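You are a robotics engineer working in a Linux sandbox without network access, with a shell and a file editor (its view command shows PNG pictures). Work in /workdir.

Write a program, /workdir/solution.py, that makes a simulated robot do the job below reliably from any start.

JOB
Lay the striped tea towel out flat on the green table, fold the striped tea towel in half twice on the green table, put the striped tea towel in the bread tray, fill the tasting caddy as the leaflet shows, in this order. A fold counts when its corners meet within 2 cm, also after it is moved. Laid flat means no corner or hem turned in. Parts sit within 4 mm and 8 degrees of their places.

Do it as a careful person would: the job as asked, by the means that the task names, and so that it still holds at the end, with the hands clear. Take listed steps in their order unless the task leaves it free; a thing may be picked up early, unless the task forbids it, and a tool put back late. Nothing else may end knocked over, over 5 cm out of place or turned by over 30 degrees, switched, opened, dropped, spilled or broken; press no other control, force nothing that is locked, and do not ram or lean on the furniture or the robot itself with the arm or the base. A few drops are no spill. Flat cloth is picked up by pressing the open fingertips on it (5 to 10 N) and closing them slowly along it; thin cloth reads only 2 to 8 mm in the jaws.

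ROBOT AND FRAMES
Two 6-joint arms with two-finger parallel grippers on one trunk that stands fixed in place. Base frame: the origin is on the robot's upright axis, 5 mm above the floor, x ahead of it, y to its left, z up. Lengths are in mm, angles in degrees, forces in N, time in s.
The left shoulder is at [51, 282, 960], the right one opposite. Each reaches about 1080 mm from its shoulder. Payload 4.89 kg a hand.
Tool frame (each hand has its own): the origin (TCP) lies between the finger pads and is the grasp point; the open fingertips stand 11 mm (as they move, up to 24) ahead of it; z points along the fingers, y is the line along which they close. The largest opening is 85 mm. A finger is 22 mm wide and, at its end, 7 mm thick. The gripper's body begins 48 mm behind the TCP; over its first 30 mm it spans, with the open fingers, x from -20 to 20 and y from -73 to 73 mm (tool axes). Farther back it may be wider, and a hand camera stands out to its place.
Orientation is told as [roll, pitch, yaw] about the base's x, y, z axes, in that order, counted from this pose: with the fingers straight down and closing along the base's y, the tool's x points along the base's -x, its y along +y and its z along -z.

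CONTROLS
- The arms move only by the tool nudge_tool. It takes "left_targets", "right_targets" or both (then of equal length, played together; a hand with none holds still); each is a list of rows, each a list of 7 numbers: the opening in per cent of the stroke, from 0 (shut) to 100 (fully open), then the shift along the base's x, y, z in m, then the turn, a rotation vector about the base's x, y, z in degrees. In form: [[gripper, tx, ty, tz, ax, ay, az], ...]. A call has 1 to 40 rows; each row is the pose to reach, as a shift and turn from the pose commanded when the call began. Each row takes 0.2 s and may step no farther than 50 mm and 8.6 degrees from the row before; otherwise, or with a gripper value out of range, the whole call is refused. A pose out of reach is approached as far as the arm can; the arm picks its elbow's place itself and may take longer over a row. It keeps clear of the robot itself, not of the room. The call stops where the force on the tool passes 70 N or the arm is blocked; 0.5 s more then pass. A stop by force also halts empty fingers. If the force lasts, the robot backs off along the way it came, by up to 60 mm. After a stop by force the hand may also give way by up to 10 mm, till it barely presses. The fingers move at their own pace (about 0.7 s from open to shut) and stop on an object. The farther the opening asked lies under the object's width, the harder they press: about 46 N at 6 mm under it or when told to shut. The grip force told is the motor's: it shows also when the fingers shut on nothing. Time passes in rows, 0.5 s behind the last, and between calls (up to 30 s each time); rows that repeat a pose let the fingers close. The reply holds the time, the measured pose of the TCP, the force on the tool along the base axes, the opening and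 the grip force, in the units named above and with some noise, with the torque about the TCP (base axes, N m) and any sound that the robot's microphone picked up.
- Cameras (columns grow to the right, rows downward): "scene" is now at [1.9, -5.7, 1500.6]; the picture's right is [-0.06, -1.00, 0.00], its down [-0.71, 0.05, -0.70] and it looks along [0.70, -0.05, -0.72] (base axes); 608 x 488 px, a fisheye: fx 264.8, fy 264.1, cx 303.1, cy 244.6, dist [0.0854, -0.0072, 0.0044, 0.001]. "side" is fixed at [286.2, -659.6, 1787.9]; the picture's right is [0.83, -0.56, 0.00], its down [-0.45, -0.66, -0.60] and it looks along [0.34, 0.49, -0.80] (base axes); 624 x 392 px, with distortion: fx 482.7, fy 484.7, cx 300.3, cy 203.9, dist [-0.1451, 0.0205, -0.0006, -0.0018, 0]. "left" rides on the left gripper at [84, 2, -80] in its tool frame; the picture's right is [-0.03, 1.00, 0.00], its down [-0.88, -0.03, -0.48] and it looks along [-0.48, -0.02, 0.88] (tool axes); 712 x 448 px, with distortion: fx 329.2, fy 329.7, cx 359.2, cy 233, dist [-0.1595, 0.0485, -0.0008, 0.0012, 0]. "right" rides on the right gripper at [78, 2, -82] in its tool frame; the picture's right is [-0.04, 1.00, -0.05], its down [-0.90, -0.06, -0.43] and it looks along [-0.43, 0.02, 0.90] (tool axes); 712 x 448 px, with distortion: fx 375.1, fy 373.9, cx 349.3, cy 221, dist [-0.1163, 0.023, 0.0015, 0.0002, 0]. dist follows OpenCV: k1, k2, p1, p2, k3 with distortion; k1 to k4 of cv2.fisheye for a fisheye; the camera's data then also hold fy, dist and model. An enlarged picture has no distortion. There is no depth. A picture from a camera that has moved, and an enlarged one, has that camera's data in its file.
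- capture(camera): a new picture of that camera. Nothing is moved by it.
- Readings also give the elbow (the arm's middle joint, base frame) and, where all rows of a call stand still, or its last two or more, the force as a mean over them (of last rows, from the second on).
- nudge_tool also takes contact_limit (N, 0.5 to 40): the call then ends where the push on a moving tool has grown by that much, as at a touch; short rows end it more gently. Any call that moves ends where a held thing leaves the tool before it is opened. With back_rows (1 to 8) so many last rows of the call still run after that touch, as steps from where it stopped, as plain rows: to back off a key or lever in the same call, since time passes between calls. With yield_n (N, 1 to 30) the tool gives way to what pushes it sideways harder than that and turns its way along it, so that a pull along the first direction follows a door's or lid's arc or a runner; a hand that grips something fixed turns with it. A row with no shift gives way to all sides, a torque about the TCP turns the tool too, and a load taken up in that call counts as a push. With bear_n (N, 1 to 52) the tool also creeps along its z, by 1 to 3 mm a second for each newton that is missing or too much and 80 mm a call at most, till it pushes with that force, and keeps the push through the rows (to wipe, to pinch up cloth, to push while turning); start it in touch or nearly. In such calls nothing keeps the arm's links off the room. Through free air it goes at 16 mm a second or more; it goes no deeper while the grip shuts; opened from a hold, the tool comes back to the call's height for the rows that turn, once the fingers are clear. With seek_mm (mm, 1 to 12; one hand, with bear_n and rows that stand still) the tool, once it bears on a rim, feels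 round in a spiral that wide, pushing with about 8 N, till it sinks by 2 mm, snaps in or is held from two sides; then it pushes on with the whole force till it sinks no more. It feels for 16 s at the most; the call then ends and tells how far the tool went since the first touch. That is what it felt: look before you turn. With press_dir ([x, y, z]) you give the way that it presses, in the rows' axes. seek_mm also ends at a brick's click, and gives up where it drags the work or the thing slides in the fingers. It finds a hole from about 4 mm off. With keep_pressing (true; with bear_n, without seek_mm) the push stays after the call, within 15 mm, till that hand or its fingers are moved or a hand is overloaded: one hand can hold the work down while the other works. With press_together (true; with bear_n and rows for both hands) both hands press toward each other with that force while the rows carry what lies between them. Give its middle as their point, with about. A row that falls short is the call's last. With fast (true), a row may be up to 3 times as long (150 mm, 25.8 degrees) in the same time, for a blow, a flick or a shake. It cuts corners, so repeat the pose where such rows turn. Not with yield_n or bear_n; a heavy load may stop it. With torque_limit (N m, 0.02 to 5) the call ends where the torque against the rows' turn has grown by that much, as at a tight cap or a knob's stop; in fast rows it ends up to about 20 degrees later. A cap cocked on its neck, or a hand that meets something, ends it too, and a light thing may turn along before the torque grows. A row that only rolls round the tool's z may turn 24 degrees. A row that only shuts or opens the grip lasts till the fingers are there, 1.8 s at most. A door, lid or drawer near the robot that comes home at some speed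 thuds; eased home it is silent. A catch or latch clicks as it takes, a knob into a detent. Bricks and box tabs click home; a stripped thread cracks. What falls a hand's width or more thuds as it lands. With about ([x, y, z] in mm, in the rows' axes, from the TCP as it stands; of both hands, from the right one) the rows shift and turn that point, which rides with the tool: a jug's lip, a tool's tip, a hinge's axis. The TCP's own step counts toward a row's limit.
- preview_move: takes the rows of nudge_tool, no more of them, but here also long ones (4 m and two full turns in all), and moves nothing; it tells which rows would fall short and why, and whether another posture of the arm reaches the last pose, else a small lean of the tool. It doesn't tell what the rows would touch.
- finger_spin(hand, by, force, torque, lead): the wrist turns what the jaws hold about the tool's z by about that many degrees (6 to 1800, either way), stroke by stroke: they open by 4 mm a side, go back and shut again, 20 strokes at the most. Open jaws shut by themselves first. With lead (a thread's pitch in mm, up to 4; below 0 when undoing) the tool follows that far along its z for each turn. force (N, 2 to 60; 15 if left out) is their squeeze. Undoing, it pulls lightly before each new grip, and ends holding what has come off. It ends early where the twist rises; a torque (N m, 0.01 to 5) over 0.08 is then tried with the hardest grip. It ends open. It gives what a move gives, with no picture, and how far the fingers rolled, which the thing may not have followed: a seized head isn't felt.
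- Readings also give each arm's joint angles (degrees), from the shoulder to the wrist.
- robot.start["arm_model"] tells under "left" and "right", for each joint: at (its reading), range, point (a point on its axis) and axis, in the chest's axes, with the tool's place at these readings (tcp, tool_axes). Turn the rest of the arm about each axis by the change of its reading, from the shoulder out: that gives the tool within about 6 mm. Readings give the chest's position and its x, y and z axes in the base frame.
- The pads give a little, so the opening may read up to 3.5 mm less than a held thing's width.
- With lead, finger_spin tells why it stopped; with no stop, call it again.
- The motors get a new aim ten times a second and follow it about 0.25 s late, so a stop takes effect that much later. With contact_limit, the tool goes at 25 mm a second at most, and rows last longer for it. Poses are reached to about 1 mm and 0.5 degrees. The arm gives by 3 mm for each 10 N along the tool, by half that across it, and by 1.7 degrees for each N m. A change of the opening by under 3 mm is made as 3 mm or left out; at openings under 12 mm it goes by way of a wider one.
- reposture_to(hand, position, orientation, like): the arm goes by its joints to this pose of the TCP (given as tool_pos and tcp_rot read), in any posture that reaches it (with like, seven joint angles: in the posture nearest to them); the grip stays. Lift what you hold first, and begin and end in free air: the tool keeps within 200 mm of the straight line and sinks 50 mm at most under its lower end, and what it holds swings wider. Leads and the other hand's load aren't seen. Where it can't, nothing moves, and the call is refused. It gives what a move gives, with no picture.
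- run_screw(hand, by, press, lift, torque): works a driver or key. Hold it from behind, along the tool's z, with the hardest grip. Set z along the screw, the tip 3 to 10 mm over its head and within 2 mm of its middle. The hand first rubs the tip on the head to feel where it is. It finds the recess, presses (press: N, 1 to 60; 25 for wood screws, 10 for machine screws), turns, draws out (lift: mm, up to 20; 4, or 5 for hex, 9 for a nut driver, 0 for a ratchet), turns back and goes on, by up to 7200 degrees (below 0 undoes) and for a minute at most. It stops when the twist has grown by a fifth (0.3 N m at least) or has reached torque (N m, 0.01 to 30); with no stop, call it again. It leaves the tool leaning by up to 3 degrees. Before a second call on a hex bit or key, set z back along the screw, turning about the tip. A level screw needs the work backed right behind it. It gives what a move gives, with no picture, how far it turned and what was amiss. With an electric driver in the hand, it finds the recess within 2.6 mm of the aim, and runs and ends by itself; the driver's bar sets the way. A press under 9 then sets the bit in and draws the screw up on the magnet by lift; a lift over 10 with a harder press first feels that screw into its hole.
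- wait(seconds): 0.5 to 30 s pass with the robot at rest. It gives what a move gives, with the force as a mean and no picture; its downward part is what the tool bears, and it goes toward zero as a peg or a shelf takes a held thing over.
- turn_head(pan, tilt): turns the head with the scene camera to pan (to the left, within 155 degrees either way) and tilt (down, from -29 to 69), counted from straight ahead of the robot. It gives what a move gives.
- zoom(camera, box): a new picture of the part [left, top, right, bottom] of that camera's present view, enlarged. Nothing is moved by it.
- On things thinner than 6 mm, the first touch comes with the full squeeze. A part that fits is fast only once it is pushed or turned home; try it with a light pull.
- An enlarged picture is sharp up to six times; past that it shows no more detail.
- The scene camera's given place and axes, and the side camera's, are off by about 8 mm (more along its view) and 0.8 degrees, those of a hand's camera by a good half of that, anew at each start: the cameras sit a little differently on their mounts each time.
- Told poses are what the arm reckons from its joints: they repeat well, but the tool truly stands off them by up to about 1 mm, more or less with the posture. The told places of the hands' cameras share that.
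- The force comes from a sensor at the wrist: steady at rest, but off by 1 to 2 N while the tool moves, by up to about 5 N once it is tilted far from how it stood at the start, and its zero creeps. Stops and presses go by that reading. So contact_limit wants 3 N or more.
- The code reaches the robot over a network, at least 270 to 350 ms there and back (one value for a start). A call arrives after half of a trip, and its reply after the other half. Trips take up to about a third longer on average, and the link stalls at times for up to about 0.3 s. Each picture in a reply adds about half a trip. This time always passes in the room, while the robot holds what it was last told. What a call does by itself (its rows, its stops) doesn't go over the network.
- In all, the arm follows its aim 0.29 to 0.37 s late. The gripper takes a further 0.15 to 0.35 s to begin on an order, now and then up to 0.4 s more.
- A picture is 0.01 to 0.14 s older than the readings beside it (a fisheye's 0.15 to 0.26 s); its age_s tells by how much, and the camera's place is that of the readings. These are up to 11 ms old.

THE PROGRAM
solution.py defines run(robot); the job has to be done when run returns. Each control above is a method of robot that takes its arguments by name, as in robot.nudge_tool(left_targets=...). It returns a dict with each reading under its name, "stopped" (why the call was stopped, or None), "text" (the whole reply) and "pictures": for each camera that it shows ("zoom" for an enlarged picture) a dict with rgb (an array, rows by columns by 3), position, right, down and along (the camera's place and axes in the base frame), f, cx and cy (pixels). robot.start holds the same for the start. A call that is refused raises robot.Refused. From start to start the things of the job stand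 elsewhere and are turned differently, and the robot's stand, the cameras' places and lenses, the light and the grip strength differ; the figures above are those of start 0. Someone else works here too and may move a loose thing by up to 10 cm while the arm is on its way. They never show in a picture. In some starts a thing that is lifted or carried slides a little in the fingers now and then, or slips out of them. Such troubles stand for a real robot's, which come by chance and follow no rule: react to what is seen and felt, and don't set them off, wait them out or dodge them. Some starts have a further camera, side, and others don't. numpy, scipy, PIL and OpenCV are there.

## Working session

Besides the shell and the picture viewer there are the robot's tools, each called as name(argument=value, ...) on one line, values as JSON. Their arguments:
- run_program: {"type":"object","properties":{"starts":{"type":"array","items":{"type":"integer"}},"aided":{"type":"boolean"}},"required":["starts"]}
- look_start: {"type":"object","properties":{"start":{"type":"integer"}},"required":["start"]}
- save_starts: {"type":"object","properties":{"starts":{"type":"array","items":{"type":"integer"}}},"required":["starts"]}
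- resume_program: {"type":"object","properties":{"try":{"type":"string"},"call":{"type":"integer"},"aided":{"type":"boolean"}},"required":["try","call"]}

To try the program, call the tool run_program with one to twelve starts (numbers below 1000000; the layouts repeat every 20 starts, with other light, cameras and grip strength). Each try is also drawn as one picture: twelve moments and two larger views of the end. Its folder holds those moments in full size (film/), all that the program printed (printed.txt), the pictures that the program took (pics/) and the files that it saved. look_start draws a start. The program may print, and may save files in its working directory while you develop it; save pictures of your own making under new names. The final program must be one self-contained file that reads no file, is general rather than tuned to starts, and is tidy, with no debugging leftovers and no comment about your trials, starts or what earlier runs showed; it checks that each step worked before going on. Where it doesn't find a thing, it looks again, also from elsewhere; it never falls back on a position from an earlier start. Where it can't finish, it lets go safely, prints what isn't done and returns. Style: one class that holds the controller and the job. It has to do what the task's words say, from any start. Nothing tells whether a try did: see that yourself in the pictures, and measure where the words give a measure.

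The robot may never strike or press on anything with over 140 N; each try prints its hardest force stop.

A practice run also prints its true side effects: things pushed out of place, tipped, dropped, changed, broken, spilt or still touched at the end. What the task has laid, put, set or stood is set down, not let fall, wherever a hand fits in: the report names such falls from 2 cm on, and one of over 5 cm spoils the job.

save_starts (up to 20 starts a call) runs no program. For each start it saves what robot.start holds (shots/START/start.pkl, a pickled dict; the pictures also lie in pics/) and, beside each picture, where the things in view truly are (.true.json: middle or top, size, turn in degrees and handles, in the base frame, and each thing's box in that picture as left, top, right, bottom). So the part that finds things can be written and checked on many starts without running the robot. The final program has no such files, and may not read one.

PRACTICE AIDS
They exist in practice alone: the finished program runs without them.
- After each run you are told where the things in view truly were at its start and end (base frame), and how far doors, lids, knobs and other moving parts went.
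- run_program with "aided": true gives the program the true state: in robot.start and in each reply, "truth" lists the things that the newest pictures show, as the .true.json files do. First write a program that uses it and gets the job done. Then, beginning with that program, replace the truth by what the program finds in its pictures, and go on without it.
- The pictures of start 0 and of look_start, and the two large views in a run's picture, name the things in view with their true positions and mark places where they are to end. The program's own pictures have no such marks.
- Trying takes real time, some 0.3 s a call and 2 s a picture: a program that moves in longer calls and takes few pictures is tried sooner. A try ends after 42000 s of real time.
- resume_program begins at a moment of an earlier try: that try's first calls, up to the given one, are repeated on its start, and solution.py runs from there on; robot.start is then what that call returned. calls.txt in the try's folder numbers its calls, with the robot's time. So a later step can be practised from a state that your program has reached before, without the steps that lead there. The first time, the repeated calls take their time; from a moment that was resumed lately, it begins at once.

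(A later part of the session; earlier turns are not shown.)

```bash
cd /workdir && cat t52.py; cat s99.py; cat dev.py; cat build.py; cat exp.py
```

```text
from dj import *
def hem_gap(self, towel, clip=0.1):
    left, right = self.corners_of(towel)[:2]
    along = unit(right - left)
    strip = at(left + grid((5, 5), (48, dist(left, right) - 5)) @ [across(along), along], self.floor + NAP)
    images, seen = zip(*(sample(view, strip) for view in towel["views"]))
    steps = [abs(cv2.Sobel(shades(image)[..., 0], cv2.CV_32F, 1, 0) / 4).clip(0, clip) for image in images]
    step = np.average(steps, axis=0, weights=[shrink(part, 3) + 1e-3 for part in seen])
    step = np.pad(step - ndimage.median_filter(step, (1, 15)), ((0, 0), (20, 0)))
    rows = np.arange(len(step))
    return max((step[rows, np.rint(np.linspace(a, b, len(rows))).astype(int) + 15].mean(), a, b)
               for a, b in itertools.product(range(-14, 42), repeat=2) if max(a, b) > 12)
out=[]
for run,see,views,d in pickle.load(open('fold1.pkl','rb')):
    j=offline(); restore(j,run,see,False)
    t=j.read_towel(views); out.append((d,run,see,[hem_gap(j,t,c) for c in(0.06,0.1,0.2)]))
for d,run,see,r in sorted(out,key=lambda o:-o[3][1][0]): print(run,see,d.round(),[(round(1000*s),a,b) for s,a,b in r])
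import sys; sys.path.insert(0,"/workdir")
from exp import *
class K(J):
    def carry_line(s,holds,*st,**o):
        r=super().carry_line(holds,*st,**o); snap(s,'line'); s.film=('line',); s.debug('line'); return r
    def pinch(s,holds,op):
        s.robot.log('HOLDS',short(holds),[s.on_table(h) for h in holds.values()])
        r=super().pinch(holds,op); snap(s,'pinch'); return r
def run(robot):
    r,j=resume(robot,'068_start99','room',806,K)
    j.things_moved=lambda v:False; r.log('BED',j.bed,j.bed_depth,j.floor)
    t=j.see_towel(); Q=j.spread_corners(t); r.log('Q',j.on_table(Q),skew(Q))
    length,width=side_lengths(Q).mean(axis=1)
    j.halve(t); t=j.see_towel(130.); j.misfit(t,length/2,width)
"""development helpers: recorder, loader"""
import pickle,glob,json,time,os,sys,cv2,numpy as np
def load_core():
    ns={}
    for f in sorted(glob.glob('/workdir/src/*.py')): pass
    src=''.join(open(f).read() for f in sorted(glob.glob('/workdir/src/*.py')))
    open('/workdir/core.py','w').write(src)
class Rec:
    def __init__(s,robot):
        s._r=robot; s.start=dict(robot.start); s.Refused=robot.Refused; s.n=0; s.t0=time.time()
        if 'arm_model' not in s.start: s.start['arm_model']=pickle.load(open('/workdir/shots/0/start.pkl','rb'))['arm_model']
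        s.truth=s.start.get('truth'); s.f=open('log.txt','a'); s.npic=0
        if 'left_tool_pos' not in s.start: s.start.update(robot.wait(seconds=0.5)); s.n+=1
        if not all(h in s.start.get('pictures',{}) for h in ('left','right')):
            s.start['pictures']={h:robot.capture(camera=h)['pictures'][h] for h in ('left','right')}; s.n+=2
    def log(s,*a):
        with np.printoptions(precision=1,suppress=True,linewidth=200): print(*a,file=s.f,flush=True)
    def thing(s,name): return [t for t in s.truth if name in t['name']]
    def __getattr__(s,name):
        def call(**kw):
            t=time.time(); r=getattr(s._r,name)(**kw); s.n+=1
            if r.get('truth'): s.truth=r['truth']
            m=f"#{s.n} {name} t={r.get('clock')} real={time.time()-s.t0:.0f}"
            if name=='nudge_tool':
                for h in ('left','right'):
                    if h+'_targets' in kw: m+=f" {h[0].upper()}[{len(kw[h+'_targets'])}] {r[h+'_tool_pos']} {[round(x) for x in r[h+'_tcp_rot']]} F{r[h+'_wrist_force']} g{r[h+'_finger_gap']}"
                m+=' '+str({k:v for k,v in kw.items() if 'targets' not in k} or '')
                if r['stopped']: m+=' STOP '+r['stopped'][:90]
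                extra=[l for l in r['text'].split('\n') if not l.startswith(('left_','right_','clock','chest','head','left joints','right joints')) and l.strip() and l not in (r['stopped'] or '')]
                if extra and not r['stopped']: m+=' TXT '+' | '.join(extra)[:200]
            elif name in('capture','zoom'):
                m+=f" {kw['camera']} pic{s.npic}"; s.npic+=1
                if r.get('truth') and s.thing('towel'): T=s.thing('towel')[0]; m+=f" TRUE {np.array(T['own_corners']).astype(int).tolist()} open {T['lies_open']} top {T['top_z']}"
            s.log(m)
            with open('replies.pkl','ab') as f: pickle.dump((name,kw,{**r,'pictures':{c:{**p,'rgb':cv2.imencode('.png',p['rgb'],[cv2.IMWRITE_PNG_COMPRESSION,1])[1]} for c,p in r.get('pictures',{}).items()}}),f)
            return r
        return call
def pics(run):
    out=[]
    for f in sorted(glob.glob(run+'/pics/*.png'),key=lambda f:int(os.path.basename(f).split('_')[0])):
        if os.path.basename(f).startswith('000'): continue
        out.append(f)
    return out
def pic(f):
    p=json.load(open(f[:-4]+'.json')); p['rgb']=cv2.imread(f)[...,::-1].copy(); return p
def replies(run):
    out=[]
    with open(run+'/replies.pkl','rb') as f:
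        while True:
            try: out.append(pickle.load(f))
            except EOFError: return out
def sheet(name,ims,cols,rgb=True):
    H=max(i.shape[0] for i in ims); W=max(i.shape[1] for i in ims)
    ims=[np.dstack([i]*3) if i.ndim==2 else i for i in ims]
    ims=[np.pad(i,((0,H-i.shape[0]+2),(0,W-i.shape[1]+2),(0,0))) for i in ims]
    ims+=[ims[0]*0]*(-len(ims)%cols)
    im=np.vstack([np.hstack(ims[i:i+cols]) for i in range(0,len(ims),cols)]).astype(np.uint8)
    cv2.imwrite(name,im[...,::-1] if rgb else im)
def label(im,t,p=(4,16)):
    im=np.ascontiguousarray(im); cv2.putText(im,str(t),p,0,.55,(255,0,255),2); return im
def offline(cls=None):
    import core,types
    st=pickle.load(open('/workdir/shots/0/start.pkl','rb'))
    return (cls or core.TeaTable)(types.SimpleNamespace(start=st,log=lambda *a:None))
def sub(f,a,b,n=1):
    p=glob.glob(f'/workdir/src/{f}*.py')[0]; s=open(p).read(); assert s.count(a)>=1 and (n==0 or s.count(a)==n),(f,a,s.count(a)); open(p,'w').write(s.replace(a,b)); load_core()
def redef(f,code):
    """replace (or append) the functions given in code in src file f"""
    import re
    p=glob.glob(f'/workdir/src/{f}*.py')[0]; s=open(p).read()
    ind=re.search(r'^( *)def ',code,re.M).group(1)
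    for part in re.split(rf'^(?={ind}def )',code,flags=re.M):
        if not part.strip(): continue
        name=re.match(r' *def (\w+)',part).group(1); part=part.rstrip('\n')+'\n'
        m=re.search(rf'^{ind}def {name}\(.*\n(?:\n*{ind}    .*\n)*',s,re.M)
        s=s[:m.start()]+part+s[m.end():] if m else s+('\n' if ind else '\n\n')+part
    open(p,'w').write(s); load_core()
def undef(f,*names):
    import re
    p=glob.glob(f'/workdir/src/{f}*.py')[0]; s=open(p).read()
    for name in names:
        m=re.search(rf'(?<=\n)\n+^( {{0,4}})def {name}\(.*\n(?:\n*\1    .*\n)*',s,re.M); s=s[:m.start()]+s[m.end():]
    open(p,'w').write(s); load_core()

def decode(r): return {**r,'pictures':{c:{**p,'rgb':cv2.imdecode(p['rgb'],1)} for c,p in r['pictures'].items()}}
def save(j,name):
    pickle.dump({**{k:v for k,v in j.__dict__.items() if k!='robot' and not callable(v)},'ncall':j.robot.n},open(f'state_{name}.pkl','wb')); j.robot.log('STATE',name,'call',j.robot.n)
def restore(j,run,name,live=True):
    d=pickle.load(open(f'/workdir/runs/{run}/state_{name}.pkl','rb'))
    if live: j.robot.n+=d['ncall']
    j.__dict__.update(d); return j
def startno(): return int(os.getcwd().split('start')[-1].split('_')[0])
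def trace(cls,*names):
    for n in names:
        def w(self,*a,_f=getattr(cls,n),_n=n,**k):
            t=time.process_time(); r=_f(self,*a,**k); self.robot.log('>>',_n,str(short(a))[:420],'=',short(r),f'cpu {time.process_time()-t:.1f}'); return r
        setattr(cls,n,w)
def short(x):
    if isinstance(x,dict): return {k:short(v) for k,v in x.items() if k not in('rgb',)} if 'rgb' not in x else 'view'
    if isinstance(x,(list,tuple)): return [short(v) for v in x]
    if isinstance(x,np.ndarray): return np.round(x.astype(float),1).tolist() if x.size<9 else 'arr'
    if isinstance(x,(float,np.floating)): return round(float(x),2)
    if isinstance(x,(np.bool_,np.integer)): return x.item()
    return x
if __name__=='__main__': load_core()
import re,dev
dev.load_core()
s=open('/workdir/core.py').read()
s=s.replace('''    def debug(self, *a):
        pass

''','')
s=re.sub(r'^ *self\.debug\(.*\)\n','',s,flags=re.M)
s=re.sub(r' and self\.debug\("\w+"\) is None','',s)
assert 'debug' not in s
compile(s,'solution','exec'); open('/workdir/solution.py','w').write(s); print(len(s.split('\n')),'lines')
from dj import *
def tools(j):
    way=heading(j.ahead)
    def H(h,d,z,span,lean=0,yaw=None): return np.array([*j.spot(d,j.bed+SIDE[h]*span/2),z,j.hold(h)[3] if yaw is None else j.ahead+yaw*SIDE[h],*lean*way])
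    def go(*S,**o): return j.lead({h:[H(h,*s) for s in S] for h in HANDS},**o)
    return go
def snap(j,name,hands=HANDS):
    for h in hands:
        j.nsee+=1; cv2.imwrite(f'see{j.nsee:02d}_{name}{h[0]}.png',j.robot.capture(camera=h)['pictures'][h]['rgb'][100:,130:580,::-1])
    if j.C() is not None: j.robot.log('TC',name,tc(j))
def fold(j,starts,ends,inset=8.,side=30.,tilt=45.,beyond=0.,drop=10.,pics=True):
    ways=[unit(e-s) for s,e in zip(starts,ends)]
    holds=take(j,starts,ways,inset,side)
    tracks={}
    for (hand,hold),end,other,way in zip(holds.items(),ends,ends[::-1],ways):
        goal=np.array([*end+(beyond-inset)*way+side*unit(other-end),drop,hold[3],*-tilt*way])
        narrow=np.r_[10*unit(other-end),0,0,0,0]
        rise=dist(goal[:2],hold[:2])*np.eye(6)[2]
        tracks[hand]=[hold+share*(goal-hold)+height*rise+narrow*(share<1) for share,height in ((0.06,0.08),(0.5,0.47),(0.92,0.08),(1,0))]
    j.lead({h:tracks[h][:2] for h in HANDS},speed=90); j.debug('up')
    j.lead({h:tracks[h][2:] for h in HANDS},speed=90,settle=1); j.debug('down')
    if pics: snap(j,'down',['left'])
    j.let_go(HANDS)
    return True

def take(j,starts,ways,inset,side,turnby=0):
    spots=[(s+inset*w+side*unit(o-s),bearing(w)+turnby) for s,o,w in zip(starts,starts[::-1],ways)]
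    holds=j.plan_pinch(spots,strict=3); j.robot.log('HOLDS',short(holds))
    j.hover(holds); j.pinch(holds); j.robot.log('NOTE gaps',[j.gap(h) for h in holds])
    for h,w in zip(holds,ways):
        if not j.has_cloth(h):
            holds[h][:2]+=6*w; j.pinch({h:holds[h]}); j.robot.log('NOTE again',h,j.gap(h))
    assert len(j.holders())==2
    return holds
def jaws(j,name,h):
    p,R=j.pose(h); j.nsee+=1
    if not hasattr(j,'jawpx'): j.jawpx={}
    if h not in j.jawpx: j.jawpx[h]=project(j.look(h),p+20*R[:,2])
    c=j.jawpx[h]; b=np.r_[c-[130,120],c+[130,100]].astype(int).tolist()
    cv2.imwrite(f'see{j.nsee:02d}_{name}{h[0]}.png',j.robot.zoom(camera=h,box=b)['pictures']['zoom']['rgb'][::-1,::-1,::-1])
    j.robot.log('TC',name,h,j.gap(h),j.state[h+'_gripper_force'],tc(j) if j.C() is not None else None)
def call_of(run,name): return pickle.load(open(f'/workdir/runs/{run}/state_{name}.pkl','rb'))['ncall']
def scoop(j,tips,d=28.,op=40.,strict=3,hands=HANDS):
    """tips: [(point, inward bearing)]"""
    spots=[(p+(d-op/2)*heading(b),b+90) for p,b in tips]
    if len(tips)==2: spots=[(s,y if heading(y)@(o[0]-s)>0 else y+180) for (s,y),o in zip(spots,spots[::-1])]
    holds=j.plan_pinch(spots,hands,strict=strict); j.robot.log('HOLDS',short(holds))
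    j.hover(holds)
    j.move({h:[j.waypoint(holds[h]+[0,0,z,0,0,0],op) for z in (50,14)] for h in holds},speed=120)
    rows={h:[(*j.aim[h],op)]*6+[(j.aim[h][0]+at(heading(b),0)*op/2*s,j.aim[h][1],op*(1-o)) for s,o in ((0,.2),(.2,.4),(.4,.6),(.6,1),(.85,1),(1,1),(1,1))] for h,(p,b) in zip(holds,tips)}
    j.play(rows,bear_n=7,press_dir=[0,0,-1]); j.robot.log('NOTE gaps',[j.gap(h) for h in holds],[short(j.hold(h)) for h in holds])
    return {h:j.hold(h) for h in holds}
def release(j,outs,op=22.,sweep=38.):
    j.move({h:[(None,None,op)] for h in outs},settle=1)
    j.lead({h:[j.hold(h)+[*sweep*o,6,0,0,0],j.hold(h)+[*(sweep+5)*o,80,0,0,0]] for h,o in outs.items()},speed=70)
def fold2(j,starts,ends,alpha=45.,d=28.,tilt=20.,drop=8.,beyond=0.,side=18.):
    ways=[unit(e-s) for s,e in zip(starts,ends)]; hems=[unit(o-s) for s,o in zip(starts,starts[::-1])]
    c,s_=heading(alpha); off=side*(1-alpha/45)
    holds=scoop(j,[(s+off*u,bearing(c*w+s_*u)) for s,w,u in zip(starts,ways,hems)],d)
    j.robot.capture(camera='left'); j.robot.log('TC scooped',tc(j))
    assert len(j.holders())==2
    tracks={}; outs={}
    for (hand,hold),end,other,w,u in zip(holds.items(),ends,ends[::-1],ways,hems):
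        u2=unit(other-end); outs[hand]=c*w-s_*u2
        yaw=hold[3]+wrap(bearing(outs[hand])-bearing(c*w+s_*u))
        goal=np.array([*end+beyond*w+off*u2-(d-4)*outs[hand],drop,yaw,*-tilt*w])
        narrow=np.r_[4*u2,0,0,0,0]; rise=dist(goal[:2],hold[:2])*np.eye(6)[2]
        tracks[hand]=[hold+share*(goal-hold)+height*rise+narrow*(share<1) for share,height in ((0.06,0.08),(0.5,0.48),(0.92,0.08),(1,0))]
    j.lead({h:tracks[h][:2] for h in HANDS},speed=90); j.debug('up')
    j.lead({h:tracks[h][2:] for h in HANDS},speed=90,settle=1)
    for h in HANDS: jaws(j,'down',h)
    release(j,outs)
def shift_tray(j,v):
    mid,ang,l,w=j.tray; u=unit(v); q=placed(u,0.,-ang); t=1/np.max(abs(q)/(np.array([l,w])/2))
    R=attitude(j.ahead)
    j.swing('left',j.fingertips(mid+(t-55)*u,16,R,0.0))
    j.move({'left':[j.fingertips(mid+(t-24)*u+v,16,R,0.0)]},speed=50,settle=2); j.robot.log('NOTE tray',j.force('left'))
    j.move({'left':[j.fingertips(mid+(t-34)*u+v,130,R,0.0)]})
    j.tray=(mid+v,ang,l,w)
def halve(j,a,b,hang,depth,inset=22.):
    u=unit(b-a); spots=[(a+inset*u,bearing(u)),(b-inset*u,bearing(-u))]; span=dist(a,b)-2*inset
    holds=j.plan_pinch(spots,strict=3); j.robot.log('HOLDS',short(holds))
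    j.hover(holds); j.pinch(holds); j.robot.log('NOTE gaps',[j.gap(h) for h in holds])
    for k in range(2):
      for h,w in zip(holds,(u,-u)):
        if not j.has_cloth(h):
            jaws(j,'miss',h); holds[h][:2]+=4*w; j.pinch({h:holds[h]}); j.robot.log('NOTE again',h,j.gap(h))
    assert len(j.holders())==2
    for h in HANDS: jaws(j,'pinch',h)
    span=dist(*(holds[h][:2] for h in HANDS))
    mid=(a+b)/2; line=bearing(holds['left'][:2]-holds['right'][:2]); spin=wrap(j.ahead+90-line)
    def H(h,m,z,s): return np.array([*m+SIDE[h]*span/2*heading(line+s*spin),z,holds[h][3]+s*spin,0,0])
    def go(*S,**o): j.lead({h:[H(h,*s) for s in S] for h in HANDS},**o)
    go((mid,hang+50,0),speed=80,settle=1); j.debug('up')
    out=j.spot(-45,j.bed)
    go(*[(mid+s*(out-mid),hang+50,s) for s in (.25,.5,.75,1)],(out,70,1),speed=110,settle=2)
    go((j.spot(40,j.bed),45,1),(j.spot(depth-30,j.bed),25,1),(j.spot(depth,j.bed),6,1),speed=90,settle=1); j.debug('laid')
    j.let_go(HANDS,26.)
def poise(j,places,z=12):
    """shut fingers over places"""
    j.move({h:[(None,None,0.0)] for h in places})
    H={h:np.array([*p,z,j.hold(h)[3],0,0]) for h,p in places.items()}
    j.lead({h:[raised(j.hold(h),max(0,60-j.hold(h)[2])),raised(H[h],50),H[h]] for h in H},speed=180)
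def rub(j,shifts,N=5,n=4,**o):
    j.play({h:[(j.aim[h][0]+at(v,0)*s,j.aim[h][1],0.0) for s in [0]*6+list(np.linspace(0,1,n+1))+[1]] for h,v in shifts.items()},bear_n=N,press_dir=[0,0,-1],**o)
def lift(j,hands=HANDS): j.move({h:[(j.aim[h][0]+50*UP,None,None)] for h in hands},speed=120)
def measure(j,depth=210):
    t=j.see_towel(depth); Q=j.corners_of(t); cr=Q[0]+Q[3]-Q[1]-Q[2]; w=Q[2]+Q[3]-Q[0]-Q[1]
    j.robot.log('NOTE quad',j.on_table(Q).round().tolist(),'L,W',round(np.hypot(*w)/2),round(np.hypot(*cr)/2),'shear',round(wrap(bearing(w)+90-bearing(cr),180),1))
    return t,Q
def closeup(j,h,p,yaw,name,height=170,back=15,off=45,size=55):
    j.swing(h,j.vantage(h,p,yaw,height,back,off),settle=1)
    v=j.look(h,at(p+size*ring(8),j.floor+5)); j.nsee+=1
    cv2.imwrite(f'see{j.nsee:02d}_{name}.png',v['rgb'][::-1,::-1,::-1]); j.robot.log('TC',name,tc(j)); return v
def scoop2(j,tips,d=30.,op=46.,hands=HANDS,N=8):
    spots=[(p+(d-op/2)*heading(b),b+90) for p,b in tips]
    if len(tips)==2: spots=[(s,y if heading(y)@(o[0]-s)>0 else y+180) for (s,y),o in zip(spots,spots[::-1])]
    holds=j.plan_pinch(spots,hands,strict=3); j.robot.log('HOLDS',short(holds))
    j.hover(holds)
    j.move({h:[j.waypoint(holds[h]+[0,0,z,0,0,0],op) for z in (50,18)] for h in holds},speed=120)
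    rows={h:[(*j.aim[h],op)]*7+[(j.aim[h][0]+at(heading(b),0)*(op-6)/2*s,j.aim[h][1],op*(1-o)) for s,o in ((.17,.15),(.35,.3),(.52,.45),(.7,.6),(1,1),(1,1),(1,1))] for h,(p,b) in zip(holds,tips)}
    j.play(rows,bear_n=N,press_dir=[0,0,-1]); j.debug('scooped')
    return {h:j.hold(h) for h in holds}
def sweep(j,Q,k,lift=7.0,far=82,hold=0):
    c=Q[k]; hand='left' if k in(0,3) else 'right'; hem=unit(Q[k^1]-c); side=unit(Q[3-k]-c); way=-unit(hem+side)
    places={hand:c-70*way,OTHER[hand]:c+190*hem+70*side}
    j.move({hand:[(None,None,0.0)],OTHER[hand]:[(None,None,24.0)]})
    H={h:np.array([*p,13,j.hold(h)[3],0,0]) for h,p in places.items()}
    j.lead({h:[raised(H[h],50),H[h]] for h in H},speed=180)
    j.move({h:[(None,None,None)] for h in HANDS},settle=7,bear_n=9,press_dir=[0,0,-1])
    H={h:j.hold(h) for h in HANDS}; j.robot.log('NOTE',short(H))
    j.lead({hand:[raised(H[hand],lift),H[hand]+[*far*way,lift,0,0,0]],OTHER[hand]:[raised(H[OTHER[hand]],-2.5)]*2},speed=40,settle=1)
    if hold:
        j.move({hand:[(None,None,None)]},settle=6,bear_n=15,press_dir=[0,0,-1],keep_pressing=True); j.robot.wait(seconds=hold); j.robot.capture(camera=hand); j.robot.log('TC pressed',tc(j))
    j.move({h:[(j.aim[h][0]+40*UP,None,None),(j.aim[h][0]+60*UP,None,14.)] for h in HANDS},speed=120)
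```

```bash
cd /workdir && cat src/a_head.py src/d_towel.py
```

```text
"""Lay a tea towel flat, fold it twice, put it in the bread tray and fill the tasting caddy.

Lengths are in mm and angles in degrees, in the base frame, unless a name says otherwise.
"""
import functools
import itertools

import cv2
import numpy as np
from scipy import ndimage, optimize
from scipy.spatial.transform import Rotation

STEPS = ("lay the towel flat", "fold it twice", "put it in the bread tray", "fill the tasting caddy")
HANDS = ("left", "right")
SIDE = {"left": 1.0, "right": -1.0}
OTHER = {"left": "right", "right": "left"}
UP = np.array([0.0, 0.0, 1.0])
FINGERS_DOWN = np.diag([-1.0, 1.0, -1.0])
CELL = 2.5
LEVELS = np.array([6.0, 26.0, 36.0, 56.0, 90.0, 130.0, 175.0, 240.0, 330.0])


class Trouble(Exception):
    """A step of the job could not be done."""


# ---------------------------------------------------------------- geometry

def unit(v):
    v = np.asarray(v, float)
    return v / max(np.linalg.norm(v), 1e-9)


def dist(a, b):
    return float(np.linalg.norm(np.asarray(a, float) - b))


def heading(angle):
    return np.array([np.cos(np.radians(angle)), np.sin(np.radians(angle))])


def bearing(v):
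    return float(np.degrees(np.arctan2(v[1], v[0])))


def across(v):
    return np.array([-v[1], v[0]])


def wrap(angle, period=360.0):
    return (angle + period / 2) % period - period / 2


def at(xy, z):
    """Points of the plane, put at a height."""
    xy = np.asarray(xy, float)[..., :2]
    return np.concatenate([xy, np.broadcast_to(z, xy.shape[:-1])[..., None]], axis=-1)


def turn(rotvec):
    return Rotation.from_rotvec(rotvec, degrees=True).as_matrix()


def turn_between(a, b):
    return Rotation.from_matrix(b @ a.T).as_rotvec(degrees=True)


def attitude(yaw=0.0, lean=0.0, toward=0.0):
    """Tool axes: fingers down and turned by yaw, then leant so that they point toward a bearing."""
    return turn(-lean * at(across(heading(toward)), 0.0)) @ turn(yaw * UP) @ FINGERS_DOWN


def raised(hold, height):
    """A hold (see TeaTable.hold) that is so much higher."""
    return hold + height * np.eye(6)[2]


def tip_reach(opening):
    """How far the fingertips stand ahead of the TCP."""
    return float(np.interp(opening, [0, 35, 55, 70, 85], [24.0, 23.5, 20.5, 16.5, 11.0]))


@functools.lru_cache(64)
def finger_balls(opening):
    """Both fingers as balls (x, y, z, radius) in the tool frame."""
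    half, tip = opening / 2, tip_reach(opening)
    shape = [(6, half + 4, tip - 5, 5.5), (5, half + 6, tip - 18, 7), (4, half + 9, tip - 32, 10),
             (0, half + 18, tip - 50, 18), (0, 38 + 0.18 * opening, -60, 22)]
    return np.unique([(a * x, b * y, z, r) for x, y, z, r in shape for a in (1, -1) for b in (1, -1)], axis=0)


# ---------------------------------------------------------------- cameras

def project(view, points):
    """Pixels of base-frame points; points that the lens cannot see land far outside the picture."""
    q = (np.asarray(points, float) - view["origin"]) @ view["axes"].T
    depth = np.maximum(q[..., 2], 1e-6)
    x, y = q[..., 0] / depth, q[..., 1] / depth
    r2 = np.minimum(x * x + y * y, 1e4)
    k = view["dist"]
    if view["fisheye"]:
        r = np.sqrt(r2) + 1e-12
        t = np.arctan(r)
        gain = t * np.polyval([k[3], k[2], k[1], k[0], 1.0], t * t) / r
        u, v = x * gain, y * gain
    else:
        gain = np.polyval([k[4], k[1], k[0], 1.0], r2)
        u = x * gain + 2 * k[2] * x * y + k[3] * (r2 + 2 * x * x)
        v = y * gain + k[2] * (r2 + 2 * y * y) + 2 * k[3] * x * y
    pixels = np.stack([u, v], axis=-1) * view["focal"] + view["centre"]
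    return np.where((r2 > (30.0 if view["fisheye"] else 3.0))[..., None], -1e4, pixels)


def rays(view, pixels):
    """Unit directions, in the base frame, of pixels."""
    pixels = np.asarray(pixels, float).reshape(-1, 1, 2)
    lens = np.diag([*view["focal"], 1.0])
    lens[:2, 2] = view["centre"]
    if view["fisheye"]:
        flat = cv2.fisheye.undistortPoints(pixels, lens, view["dist"])
    else:
        flat = cv2.undistortPointsIter(pixels, lens, view["dist"], None, None, (cv2.TERM_CRITERIA_COUNT, 30, 0))
    directions = at(flat[:, 0], 1.0) @ view["axes"]
    return directions / np.linalg.norm(directions, axis=1, keepdims=True)


def make_view(picture, error=np.zeros(6)):
    """A picture with its camera model; error is the mount's shift and turn in the camera's axes."""
    axes = np.array([picture["right"], picture["down"], picture["along"]], float)
    return {"rgb": np.asarray(picture["rgb"], np.uint8),
            "origin": np.asarray(picture["position"], float) + error[:3] @ axes,
            "axes": turn(error[3:]) @ axes,
            "focal": np.array([picture["f"], picture.get("fy", picture["f"])], float),
            "centre": np.array([picture["cx"], picture["cy"]], float),
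            "dist": np.asarray(picture.get("dist", np.zeros(5)), float),
            "fisheye": picture.get("model") == "fisheye"}


def sample(view, points, image=None):
    """What the picture shows at a 2-D array of base-frame points, and which of them it covers."""
    image = view["rgb"] if image is None else image
    pixels = project(view, points).astype(np.float32)
    seen = np.all((pixels >= 0) & (pixels <= np.array(image.shape[1::-1]) - 1), axis=-1)
    if "hidden" in view:
        seen &= cv2.remap(view["hidden"], pixels, None, cv2.INTER_NEAREST) == 0
    return cv2.remap(image, pixels, None, cv2.INTER_LINEAR), seen


def grid(low, high, step=1.0):
    """Plane points of a map whose columns run along x and whose rows run along y."""
    return np.stack(np.meshgrid(np.arange(low[0], high[0], step), np.arange(low[1], high[1], step)), axis=-1)


def ball_gap(a, b):
    """The least distance between two sets of balls (x, y, z, radius)."""
    return float((np.linalg.norm(a[:, None, :3] - b[:, :3], axis=-1) - a[:, None, 3] - b[:, 3]).min())


# ---------------------------------------------------------------- the towel in pictures

TOWEL_LENGTH, TOWEL_WIDTH = 415.0, 285.0
TOWEL_SHAPE = 1.405  # length by width of its outline, at any size
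STRIPE_PITCH, STRIPE_WIDTH = 47.5, 13.0
NAP = 5.0         # height of the cloth's face over the table
PINCH = 40.0      # opening from which the fingers gather cloth
HIGH = 450.0      # height at which the towel hangs free from two hands
WIDEST = 405.0    # span that leaves a diagonal just slack
OVERHANG = 26.0   # how far a hem is slid over the table's edge to be gripped
TIP_OVERHANGS = (35.0, 45.0, 65.0, 85.0)  # the same for a corner, at first and after each miss
EDGE_LEAN = 48.0  # lean of the hand that grips it there
PACKET_GRIP = 0.35  # the folded towel is carried off its middle, or its loose corners would flop over
PRESS = {"bear_n": 10, "press_dir": [0, 0, -1]}


def tips(mask):
    """The convex points of an outline in a 1 mm map, as (point, bearing into the cloth, angle)."""
    line = ndimage.gaussian_filter1d(outline(mask), 1.5, axis=0, mode="wrap")
    back, on = (np.roll(line, shift, axis=0) - line for shift in (20, -20))
    first, second = (np.degrees(np.arctan2(v[:, 1], v[:, 0])) for v in (back, on))
    angle = (second - first) % 360
    peaks = np.flatnonzero((angle == ndimage.minimum_filter1d(angle, 25, mode="wrap")) & (angle < 168))
    return [(line[k], first[k] + angle[k] / 2, angle[k]) for k in peaks]


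def match_corner(cloth, red, point, inward):
    """How well a tip looks like a true corner, with stripes along one hem, and the bearing of its short hem."""
    along, over = np.meshgrid(np.arange(-10.0, 38, 4), np.arange(-11.0, 58, 2))
    inside = (along > 0) & (over > 0)
    nearness = np.exp(-np.hypot(along, over) / 45)
    apexes = point + grid((-4, -4), (5, 5), 2).reshape(-1, 2)
    matches = []
    for red_hem, side, swing in itertools.product((True, False), (1, -1), range(-24, 25, 6)):
        stripe = inside & ((over if red_hem else -over) % STRIPE_PITCH < STRIPE_WIDTH)
        long, short = inward + swing - side * 45, inward + swing + side * 45
        spots = apexes[:, None] + (along[..., None] * heading(long) + over[..., None] * heading(short)).reshape(-1, 2)
        has_cloth, has_red = (cv2.remap(image, spots.astype(np.float32), None, cv2.INTER_LINEAR) for image in (cloth, red))
        likeness = 1.0
        for region, seen in ((along < 0, 1 - has_cloth), (over < 0, 1 - has_cloth), (stripe, has_red),
                             (inside & ~stripe, has_cloth * (1 - has_red))):
            weights = (region * nearness).ravel()
            likeness = likeness * (seen @ weights) / weights.sum()
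        matches.append((float(likeness.max()), short))
    return max(matches)


def quadrangle(mask):
    """The corners of the four straight lines that an outline follows best."""
    line = outline(mask)
    corners = cv2.boxPoints(cv2.minAreaRect(line)).astype(float)
    for _ in range(2):
        sides = []
        for a, b in zip(corners, np.roll(corners, -1, axis=0)):
            along, off = placed(line - a, 0.0, -bearing(b - a)).T
            near = line[(abs(along / dist(a, b) - 0.5) < 0.45) & (abs(off) < 40)]
            sides.append(cv2.fitLine(near if len(near) > 5 else np.float32([a, b]), cv2.DIST_L1, 0, 0.01, 0.001)[:, 0])
        normals = [np.array([across(side[:2]) for side in pair]) for pair in zip(np.roll(sides, 1, axis=0), sides)]
        corners = np.array([np.linalg.lstsq(n, [n[0] @ a[2:], n[1] @ b[2:]], rcond=None)[0]
                            for n, a, b in zip(normals, np.roll(sides, 1, axis=0), sides)], float)
    return np.clip(corners, 0, len(mask))


def hem_point(towel, inside, direction):
    """Where a straight way from a point inside leaves the cloth."""
    line, cloth = along_line(towel, "mask", inside, inside + 300 * direction)
    return line[np.argmax(cloth < 0.5)]


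def skew(corners):
    """By how much a quadrangle is out of square; below 0 where the diagonal from corner 1 to 3 is the shorter."""
    a, b, c, d = corners
    return wrap(bearing(c + d - a - b) + 90 - bearing(a + d - b - c), 180)


def read_tips(mask, red, low):
    """The tips of the towel's outline, each with the bearings of the cloth behind it and of its short hem."""
    cloth, found = np.argwhere(mask)[:, ::-1], []
    for point, inward, angle in tips(mask):
        likeness, short = match_corner(mask.astype(np.float32), red, point, inward)
        behind = cloth[np.linalg.norm(cloth - point, axis=1) < 55].mean(axis=0)
        found.append({"point": low + point, "inward": bearing(behind - point), "angle": angle,
                      "likeness": likeness, "short": short})
    return found


def stripe_hull(mask, red, depth):
    """The cloth before the table's edge, which is told from the floor by its stripes only."""
    stripes = ndimage.binary_propagation(red & mask & (depth < 30), mask=red & (depth < 30))
    hull = np.zeros(mask.shape, np.uint8)
    if (stripes & (depth < 0)).any():
        cv2.fillConvexPoly(hull, cv2.convexHull(np.int32(np.argwhere(stripes)[:, ::-1])), 1)
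    return (hull > 0) & (depth < 5)


def cloth_points(towel, margin=0):
    """The points of the table that the towel covers, so far inside its outline."""
    return towel["low"] + np.argwhere(shrink(towel["mask"], margin))[:, ::-1]


def along_line(towel, layer, start, end):
    """The points of a line, and what one of the towel's maps holds there."""
    line = np.linspace(start, end, int(dist(start, end)) + 2)
    return line, cv2.remap(towel[layer].astype(np.float32), np.float32([line - towel["low"]]), None, cv2.INTER_LINEAR)[0]


def side_lengths(corners):
    """The lengths of a quadrangle's left and right side, and of its near and far side."""
    a, b, c, d = corners
    return np.array([[dist(a, d), dist(b, c)], [dist(a, b), dist(d, c)]])


def with_hems(corners):
    """A quadrangle's corners, each with the directions of its short and its long hem."""
    return [(corner, unit(corners[k ^ 1] - corner), unit(corners[3 - k] - corner)) for k, corner in enumerate(corners)]
```

```bash
cd /workdir && cat src/q_cloth.py; cat dj.py; cat fin.py; ls runs | tail -20; cat runs/070_start99/solution.py 2>/dev/null | head -40
```

```text
    # ------------------------------------------------------------ handling cloth
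    # A "hold" is the fingertips' x, y and height over the table, the yaw, and the lean as a plane vector.

    def waypoint(self, hold, opening):
        return self.fingertips(hold[:2], hold[2], attitude(hold[3], np.hypot(*hold[4:]), bearing(hold[4:])), opening)

    def hold(self, hand):
        """The hold that a hand has now."""
        position, axes = self.aim[hand]
        tip = position + tip_reach(self.opening[hand]) * axes[:, 2]
        height = position[2] - self.fingertips(tip, 0.0, axes, self.opening[hand])[0][2]
        lean = np.degrees(np.arccos(min(-axes[2, 2], 1.0))) * unit(axes[:2, 2])
        return np.array([*tip[:2], height, self.wrist_yaw(hand, position, axes), *lean])

    def ease(self, holds, before, ground):
        """Lean the hands, near to what the holds wish, so that they reach and keep off each other and the things."""
        def leant(leans):
            return {hand: np.r_[holds[hand][:4], lean] for hand, lean in zip(holds, leans.reshape(-1, 2))}

        def faults(leans):
            poses = {hand: (*self.aim[hand], self.opening[hand]) for hand in HANDS}
            poses.update({hand: self.waypoint(hold, self.opening[hand]) for hand, hold in leant(leans).items()})
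            balls = {hand: self.balls(hand, *poses[hand]) for hand in HANDS}
            short = [22 - ball_gap(*balls.values())]
            for hand in holds:
                bulk = balls[hand][balls[hand][:, 3] > 20]
                short += [2 * (14 - self.slack(hand, *poses[hand][:2])),
                          10 - (bulk[:, 2] - bulk[:, 3] - self.floor - ground[self.cell_of(bulk)]).min()]
            return np.r_[np.maximum(short, 0), 0.15 * (leans - wish), 0.15 * (leans - start)]

        wish, start = (np.concatenate([source[hand][4:] for hand in holds]) for source in (holds, before))
        return leant(optimize.least_squares(faults, start + 0.1, xtol=1e-3, ftol=1e-3, max_nfev=25).x)

    def lead(self, tracks, **options):
        """Lead the fingertips through equally many holds, over what is in their way; tell whether they got there."""
        ground = cv2.dilate(self.relief(self.parts), disc(30 / CELL))
        ground[self.on_table(self.cells)[..., 0] < -45] = -500
        lowest = 1.25 * cv2.dilate(self.relief(self.parts), disc(18 / CELL))
        last = eased = {hand: self.hold(hand) for hand in tracks}
        paths = {hand: [] for hand in tracks}
        for holds in zip(*tracks.values()):
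            change = {hand: np.asarray(hold) - last[hand] for hand, hold in zip(tracks, holds)}
            count = 1 + int(max(max(np.linalg.norm(c[:3]) / 80, abs(c[3]) / 15) for c in change.values()))
            for left in range(count, 0, -1):
                clear = {}
                for hand in tracks:
                    step = change[hand] / count
                    last = {**last, hand: last[hand] + step}
                    near = last[hand][:2] + np.linspace(-1, left > 1, 17)[:, None] * step[:2]
                    clear[hand] = np.r_[last[hand][:2], max(last[hand][2], *lowest[self.cell_of(near)]), last[hand][3:]]
                eased = self.ease(clear, eased, ground)
                for hand in tracks:
                    paths[hand].append(self.waypoint(eased[hand], self.opening[hand]))
        return self.move(paths, **options) and self.arrived({hand: path[-1] for hand, path in paths.items()})

    def pinch_choices(self, hand, place, yaw, strict, room):
        """The holds in which a hand can pinch at a place, as (cost, hold, balls), the best first."""
        choices = []
        for spin, lean in itertools.product(range(-180, 180, 15), (0, 12, -12, 22, -22, 30, -30, -38)):
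            pose = self.fingertips(place, 2.0, attitude(yaw + spin, lean, yaw + spin), PINCH)
            turned = self.wrist_yaw(hand, *pose[:2])
            if self.slack(hand, pose[0] + 50 * UP, pose[1]) > 8 and abs(turned - self.straight(hand, *pose[:2])) < 155:
                balls = self.balls(hand, *pose)
                free = self.clearance(room, balls)
                if free > 2:
                    cost = strict * abs(wrap(spin, 180)) + 0.05 * abs(spin) + 0.7 * abs(lean) + 3 * max(12 - free, 0)
                    choices.append((cost, np.array([*place, 0.0, turned, *lean * heading(turned)]), balls))
        return sorted(choices, key=lambda choice: choice[0])

    def plan_pinch(self, spots, hands=HANDS, strict=0.3):
        """Hands and holds, in the order of one or two (place, yaw) spots, for pinching there; or None."""
        room, plans = self.room_map(self.relief(self.parts)), []
        for order in itertools.permutations(hands, len(spots)):
            crossed = -sum(SIDE[hand] * self.on_table(place)[1] for hand, (place, _) in zip(order, spots))
            if crossed > 60 and len(spots) > 1:
                continue
            choices = [self.pinch_choices(hand, *spot, strict, room) for hand, spot in zip(order, spots)]
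            if len(spots) == 1:
                other = OTHER[order[0]]
                pose = (*self.aim[other], 0.0) if self.has_cloth(other) else self.rest(other)
                choices.append([(0.0, None, self.balls(other, *pose))])
            for pick in sorted(itertools.product(*choices), key=lambda p: p[0][0] + p[1][0]):
                if ball_gap(pick[0][2], pick[1][2]) > 16:
                    plans.append((pick[0][0] + pick[1][0] + 0.2 * crossed,
                                  {hand: choice[1] for hand, choice in zip(order, pick)}))
                    break
        return min(plans, key=lambda plan: plan[0], default=(0, None))[1]

    def has_cloth(self, hand):
        return self.opening[hand] == 0 and self.gap(hand) > 0.45

    def pinch(self, holds, opening):
        """From above, press the open fingertips on the cloth and close them slowly; tell whether all have hold of it."""
        paths = {hand: [self.waypoint(raised(hold, height), opening) for height in (50, 13)]
                 for hand, hold in holds.items()}
        self.move(paths, speed=120)
        if not self.arrived({hand: path[-1] for hand, path in paths.items()}):
            return False
        openings = [opening] * 7 + [*np.arange(opening, 14, -7.5), 0.0, 0.0]
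        self.play({hand: [(*self.aim[hand], width) for width in openings] for hand in holds}, **PRESS)
        return all(self.has_cloth(hand) for hand in holds)

    def let_go(self, hands, opening=PINCH):
        """Open the fingers and draw them out of the cloth."""
        holds = {hand: self.hold(hand) for hand in hands}
        self.move({hand: [self.waypoint(hold, opening)] for hand, hold in holds.items()}, settle=2)
        self.lead({hand: [hold + [*-share * hold[4:], height, 0, 0, 0] for share, height in ((0.8, 14), (1, 90))]
                   for hand, hold in holds.items()}, speed=80)

    def hover(self, holds):
        """Bring open hands over their holds; a hand with nothing to do rests."""
        goals = {hand: self.rest(hand) for hand in HANDS if not self.has_cloth(hand)}
        for hand, hold in holds.items():
            goals[hand] = self.waypoint(hold + [-10, 35 * SIDE[hand], 125, 0, 0, 0], PINCH)
        self.travel(goals, settle=1)

    def holders(self):
        return [hand for hand in HANDS if self.has_cloth(hand)]

    def take_overhang(self, lefts, facing=None):
        """Grip cloth that stands over the table's near edge by its faces, which leaves no crease."""
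        def lower_tip(hand, depth, height, opening):
            axes = attitude(self.ahead + self.facing[hand], EDGE_LEAN, self.ahead)
            upward = axes[:, 1] * np.sign(axes[2, 1])
            tip = at(self.spot(depth, lefts[hand]), self.floor + height)
            return tip + opening / 2 * upward - tip_reach(opening) * axes[:, 2], axes, opening

        def through(*stages, **options):
            return self.move({hand: [lower_tip(hand, *stage) for stage in stages] for hand in lefts}, **options)

        self.facing.update({hand: facing or -SIDE[hand] * 90 for hand in lefts})
        if not self.travel({hand: lower_tip(hand, -45, 40, 76.0) for hand in lefts}):
            return False
        through((-45, -36, 76.0), (-16, -36, 76.0), speed=120)
        through((-4, -36, 76.0), speed=25, contact_limit=4)
        through((-4, 4, 76.0), speed=60)
        through(*[(-3, 9, opening) for opening in (66.0, 56.0, 46.0, 36.0, 26.0, 16.0, 0.0)], settle=2)
        return all(self.has_cloth(hand) for hand in lefts)

    def carry_line(self, holds, *stages, **options):
        """Lead hands as one through stages of (middle, height, turn from the holds, lean); tell whether all hold on."""
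        middle = np.mean([hold[:2] for hold in holds.values()], axis=0)
        self.lead({hand: [np.array([*placed(hold[:2] - middle, place, spin), height, hold[3] + spin, *lean])
                          for place, height, spin, lean in stages] for hand, hold in holds.items()}, **options)
        return len(self.holders()) == len(holds)

    def poise(self, strokes, openings, spin=0.0):
        """Bring the fingertips just over the starts of strokes, leant to reach their ends; tell if they got there."""
        starts, ends = ({hand: np.array([*strokes[hand][k], height, self.hold(hand)[3] + turned, 0, 0]) for hand in HANDS}
                        for k, height, turned in ((0, 13, -spin / 2), (-1, 50, spin / 2)))
        self.move({hand: [(None, None, openings.get(hand, 0.0))] for hand in HANDS})
        for hand, end in self.ease(ends, ends, np.zeros(self.top.shape)).items():
            starts[hand][4:] = 1.15 * end[4:]
        return self.lead({hand: [raised(hold, 50), hold] for hand, hold in starts.items()}, speed=180)

    def lift_off(self):
        self.move({hand: [(self.aim[hand][0] + 40 * UP, None, None), (self.aim[hand][0] + 60 * UP, None, 14.0)]
                   for hand in HANDS}, speed=120)

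    def rub(self, strokes, spin=0.0):
        """Press both hands' shut fingers on the cloth and draw it along strokes of equally many points.

        From the strokes' second point on, the hands turn by spin.
        """
        if self.poise(strokes, {}, spin):
            legs = np.linalg.norm(np.diff(list(strokes.values()), axis=1), axis=-1).max(axis=0)
            rows = {}
            for hand, stroke in strokes.items():
                steps = np.zeros((len(stroke), 6))
                steps[:, :2], steps[1:, 3] = stroke - stroke[0], np.linspace(0, spin, len(legs))
                parts = [np.linspace(*steps[k:k + 2], 3 + int(leg / max(6, legs.sum() / (35 - 3 * len(legs)))))
                         for k, leg in enumerate(legs)]
                rows[hand] = [self.waypoint(self.hold(hand) + step, 0.0) for step in np.vstack([steps[[0] * 5], *parts])]
            self.play(rows, **PRESS)
        self.lift_off()

    def sweep(self, corner, hem, side):
        """Hold the towel down with one hand, and with the other stroke open a corner that is turned up."""
        hand, holder = HANDS if hem @ heading(self.ahead + 90) < 0 else HANDS[::-1]
        inward = unit(hem + side)
        if self.poise({hand: [corner + 75 * inward], holder: [corner + 190 * hem + 70 * side]}, {holder: 24.0}):
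            self.move({holder: [(None, None, None)]}, settle=7, keep_pressing=True, **PRESS)
            self.lead({hand: [np.r_[corner + way * inward, 5, self.hold(hand)[3:]] for way in (75, -10)]}, speed=40)
        self.lift_off()

    def slide(self, hand, start, goal, spin, opening=85.0):
        """Press open fingertips on the towel at a hold, and slide and turn it; a hand that holds it goes along."""
        if not self.travel({hand: self.waypoint(raised(start, 16), opening)}):
            return False
        for _ in range(3):
            self.move({hand: [(None, None, None)]}, settle=6, **PRESS)
            if self.force(hand)[2] > 6.5:
                break
        shift = goal - start[:2]
        paths = {other: [(self.aim[other][0] + at(shift, 0.0), None, None)] for other in self.holders()}
        end = self.hold(hand) + [*shift, -len(paths), spin, 0, 0]
        self.move({**paths, hand: [self.waypoint(end, opening)]}, speed=50, **({} if paths else PRESS))
        self.move({hand: [(self.aim[hand][0] + 60 * UP, None, None)]}, speed=120)
        return True

    def slide_towel(self, middle, direction, goal, spin):
        """Slide and turn the towel with the left hand's fingertips, set in a line along a direction."""
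        outward = self.outward("left", middle)
        yaw = wrap(direction + 90 + spin / 2 - outward, 180) + outward - spin / 2
        self.retire("right")
        self.slide("left", np.array([*middle, 0, yaw, 0, 0]), goal, spin)
"""dev subclass with logging"""
from core import *
from dev import *
def towel_img(j,t,C=None):
    P=grid(t['low'],t['low']+659.5); S=[sample(v,at(P,j.floor+NAP)) for v in t['views']]
    w=np.array([s[1]+1e-3 for s in S])[...,None]; im=((np.array([s[0] for s in S])*w).sum(0)/w.sum(0)).astype(np.uint8)
    im=np.ascontiguousarray(im)
    for p in (outline(t['mask']).astype(int)[::3] if t['mask'].any() else []): im[p[1],p[0]]=(255,255,0)
    for c in t['tips']:
        if c['likeness']>.25:
            q=(c['point']-t['low']).astype(int); cv2.line(im,tuple(q),tuple((q+30*heading(c['short'])).astype(int)),(255,0,255),1)
            cv2.putText(im,f"{c['likeness']*100:.0f}",tuple((q+-22*heading(c['inward'])+[-14,5]).astype(int)),0,.45,(0,0,0),1)
    if C is not None:
        for k,p in enumerate(C):
            q=(p[:2]-t['low']).astype(int); cv2.circle(im,tuple(q),3,(0,0,255),-1); cv2.putText(im,str(k),tuple(q+4),0,.45,(0,0,255),1)
    return im[110:550,50:560]
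class J(TeaTable):
    nsee=0; ndbg=0; film=('taut',)
    def C(s): return np.array(s.robot.thing('towel')[0]['own_corners']) if s.robot.truth and s.robot.thing('towel') else None
    def read_towel(s,*a,**k):
        t=super().read_towel(*a,**k); s.nsee+=1
        kind='top' if len(a[0])>1 else 'one' if a[0][0]['origin'][2]>s.floor+330 else 'close'
        cv2.imwrite(f'see{s.nsee:02d}_{kind}.png',towel_img(s,t,s.C())[...,::-1])
        pickle.dump(({'views':t['views']},s.C()),open(f'see{s.nsee:02d}.pkl','wb')); save(s,f'see{s.nsee:02d}')
        s.robot.log('TC',kind,tc(s) if s.C() is not None else None,s.C() is not None and [s.robot.thing('towel')[0][k] for k in('lies_open','top_z')])
        return t
    limit=4500
    def see_towel(s,*a):
        if time.time()-s.robot.t0>s.limit and s.done==0: raise Trouble('dev time limit')
        return super().see_towel(*a)
    def debug(s,name,*a):
        s.robot.log('DBG',name,short(a))
        if name not in s.film: return
        s.nsee+=1
        if not hasattr(s,'sv'): s.sv=make_view(s.robot.capture(camera='scene')['pictures']['scene']); s.sv['rgb']=s.sv['rgb'][:1,:1]
        m=np.mean([s.pose(h)[0] for h in s.holders() or HANDS],0)
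        p=project(s.sv,at(m,(m[2]+s.floor)/2)); b=(np.r_[p-75,p+75]).astype(int).tolist()
        cv2.imwrite(f'see{s.nsee:02d}_{name}.png',s.robot.zoom(camera='scene',box=b)['pictures']['zoom']['rgb'][...,::-1])
        if s.C() is not None: s.robot.log('TC',name,tc(s))
trace(TeaTable,'inspect','locate','plan_righting','grasp','carry_part','survey','pinch','take_tip','fetch_corner','trail','unfurl','lay_out','take_overhang','shift_tray','see_things','is_spread','put_in_tray','fill_caddy','slide','rub','sweep','square','halve')

def resume(robot,run,name,call,cls=None):
    r=Rec(robot); j=(cls or J)(r); keep={k:getattr(j,k) for k in('state','aim','opening')}
    restore(j,run,name,False); j.__dict__.update(keep); r.n+=call; j.nsee=0
    j.opening={h:0.0 if j.gap(h)<10 else j.gap(h) for h in HANDS}
    return r,j

def variant():
    for k in range(20):
        try: os.mkdir(f'/workdir/var/{k}'); print('variant',k); return k
        except FileExistsError: pass
def tc(j):
    C=j.C(); return np.c_[j.on_table(C),C[:,2]-j.floor].round().astype(int).tolist()

def whole(robot):
    r=Rec(robot); j=J(r)
    try: j.work()
    finally: r.log('END done',j.done); save(j,'end')
import numpy as np,itertools
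D={91:([[709,542,745],[709,538,756],[712,542,748],[711,538,746]],744,-81),
92:([[683,468,748],[683,459,747],[684,461,745],[686,460,751]],745,-97),
93:([[724,409,768],[713,406,754],[716,412,761],[719,407,767]],753,-109),
94:([[787,516,742],[773,515,751],[776,514,747],[780,513,744]],741,-149),
95:([[687,325,751],[678,316,759],[683,327,755],[682,326,753]],750,-98),
96:([[678,377,751],[692,376,743],[682,391,742],[682,376,748]],736,-76),
97:([[699,267,768],[703,270,755],[705,274,756],[701,269,763]],746,-67),
98:([[709,301,755],[711,292,772],[703,296,759],[712,299,757]],752,-39),
100:([[720,467,746],[719,452,751],[717,464,754],[720,466,741]],740,-126),
101:([[825,494,746],[814,482,751],[821,487,745],[819,485,744]],740,-111),
102:([[699,393,755],[695,389,758],[692,392,764],[697,392,753]],746,-103)}
def show(k,C,z,a):
    C=np.array(C,float); t=np.radians(a+90); R=np.array([[np.cos(t),np.sin(t),0],[-np.sin(t),np.cos(t),0],[0,0,1]])
    P=(C-np.r_[C[:,:2].mean(0),z])@R.T; o=np.argsort(P[:,2])
    print(k,o,'along',P[o,0].round(),'across',P[o,1].round(),'z',P[o,2],'max3d %.1f max2d %.1f'%tuple(max(np.linalg.norm((p-q)[:n]) for p,q in itertools.combinations(C,2)) for n in(3,2)))
if __name__=='__main__':
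    for k,v in D.items(): show(k,*v)
062_start84
063_start82
064_start90
065_start85
066_start100
066_start101
066_start102
066_start91
066_start92
066_start93
066_start94
066_start95
066_start96
066_start97
066_start98
066_start99
067_start99
068_start99
069_start99
070_start99
import sys; sys.path.insert(0,"/workdir")
from exp import *
class K(J):
    def pinch(s,holds,op):
        r=super().pinch(holds,op); snap(s,'pinch'); return r
def show(j):
    t=j.see_towel(); Q=j.spread_corners(t); j.robot.log('Q',j.on_table(Q).round().tolist(),skew(Q),side_lengths(Q).ravel(),[j.corner_fault(t,*c) for c in with_hems(Q)]); return t,Q
def run(robot):
    r,j=resume(robot,'068_start99','room',806,K)
    j.things_moved=lambda v:False
    t,Q=show(j)
    L=side_lengths(Q)[0]; k=int(L.argmin()); H=with_hems(Q)
    ends=[H[3],H[0]] if k==0 else [H[1],H[2]]
    j.rub({h:[c+35*hem+(45-w)*side for w in (0,14)] for h,(c,hem,side) in zip(HANDS,ends)})
    t,Q=show(j)
    t=j.square(t)
    t,Q=show(j)
    length,width=side_lengths(Q).mean(axis=1)
    j.halve(t); t=j.see_towel(130.); j.misfit(t,length/2,width)
```

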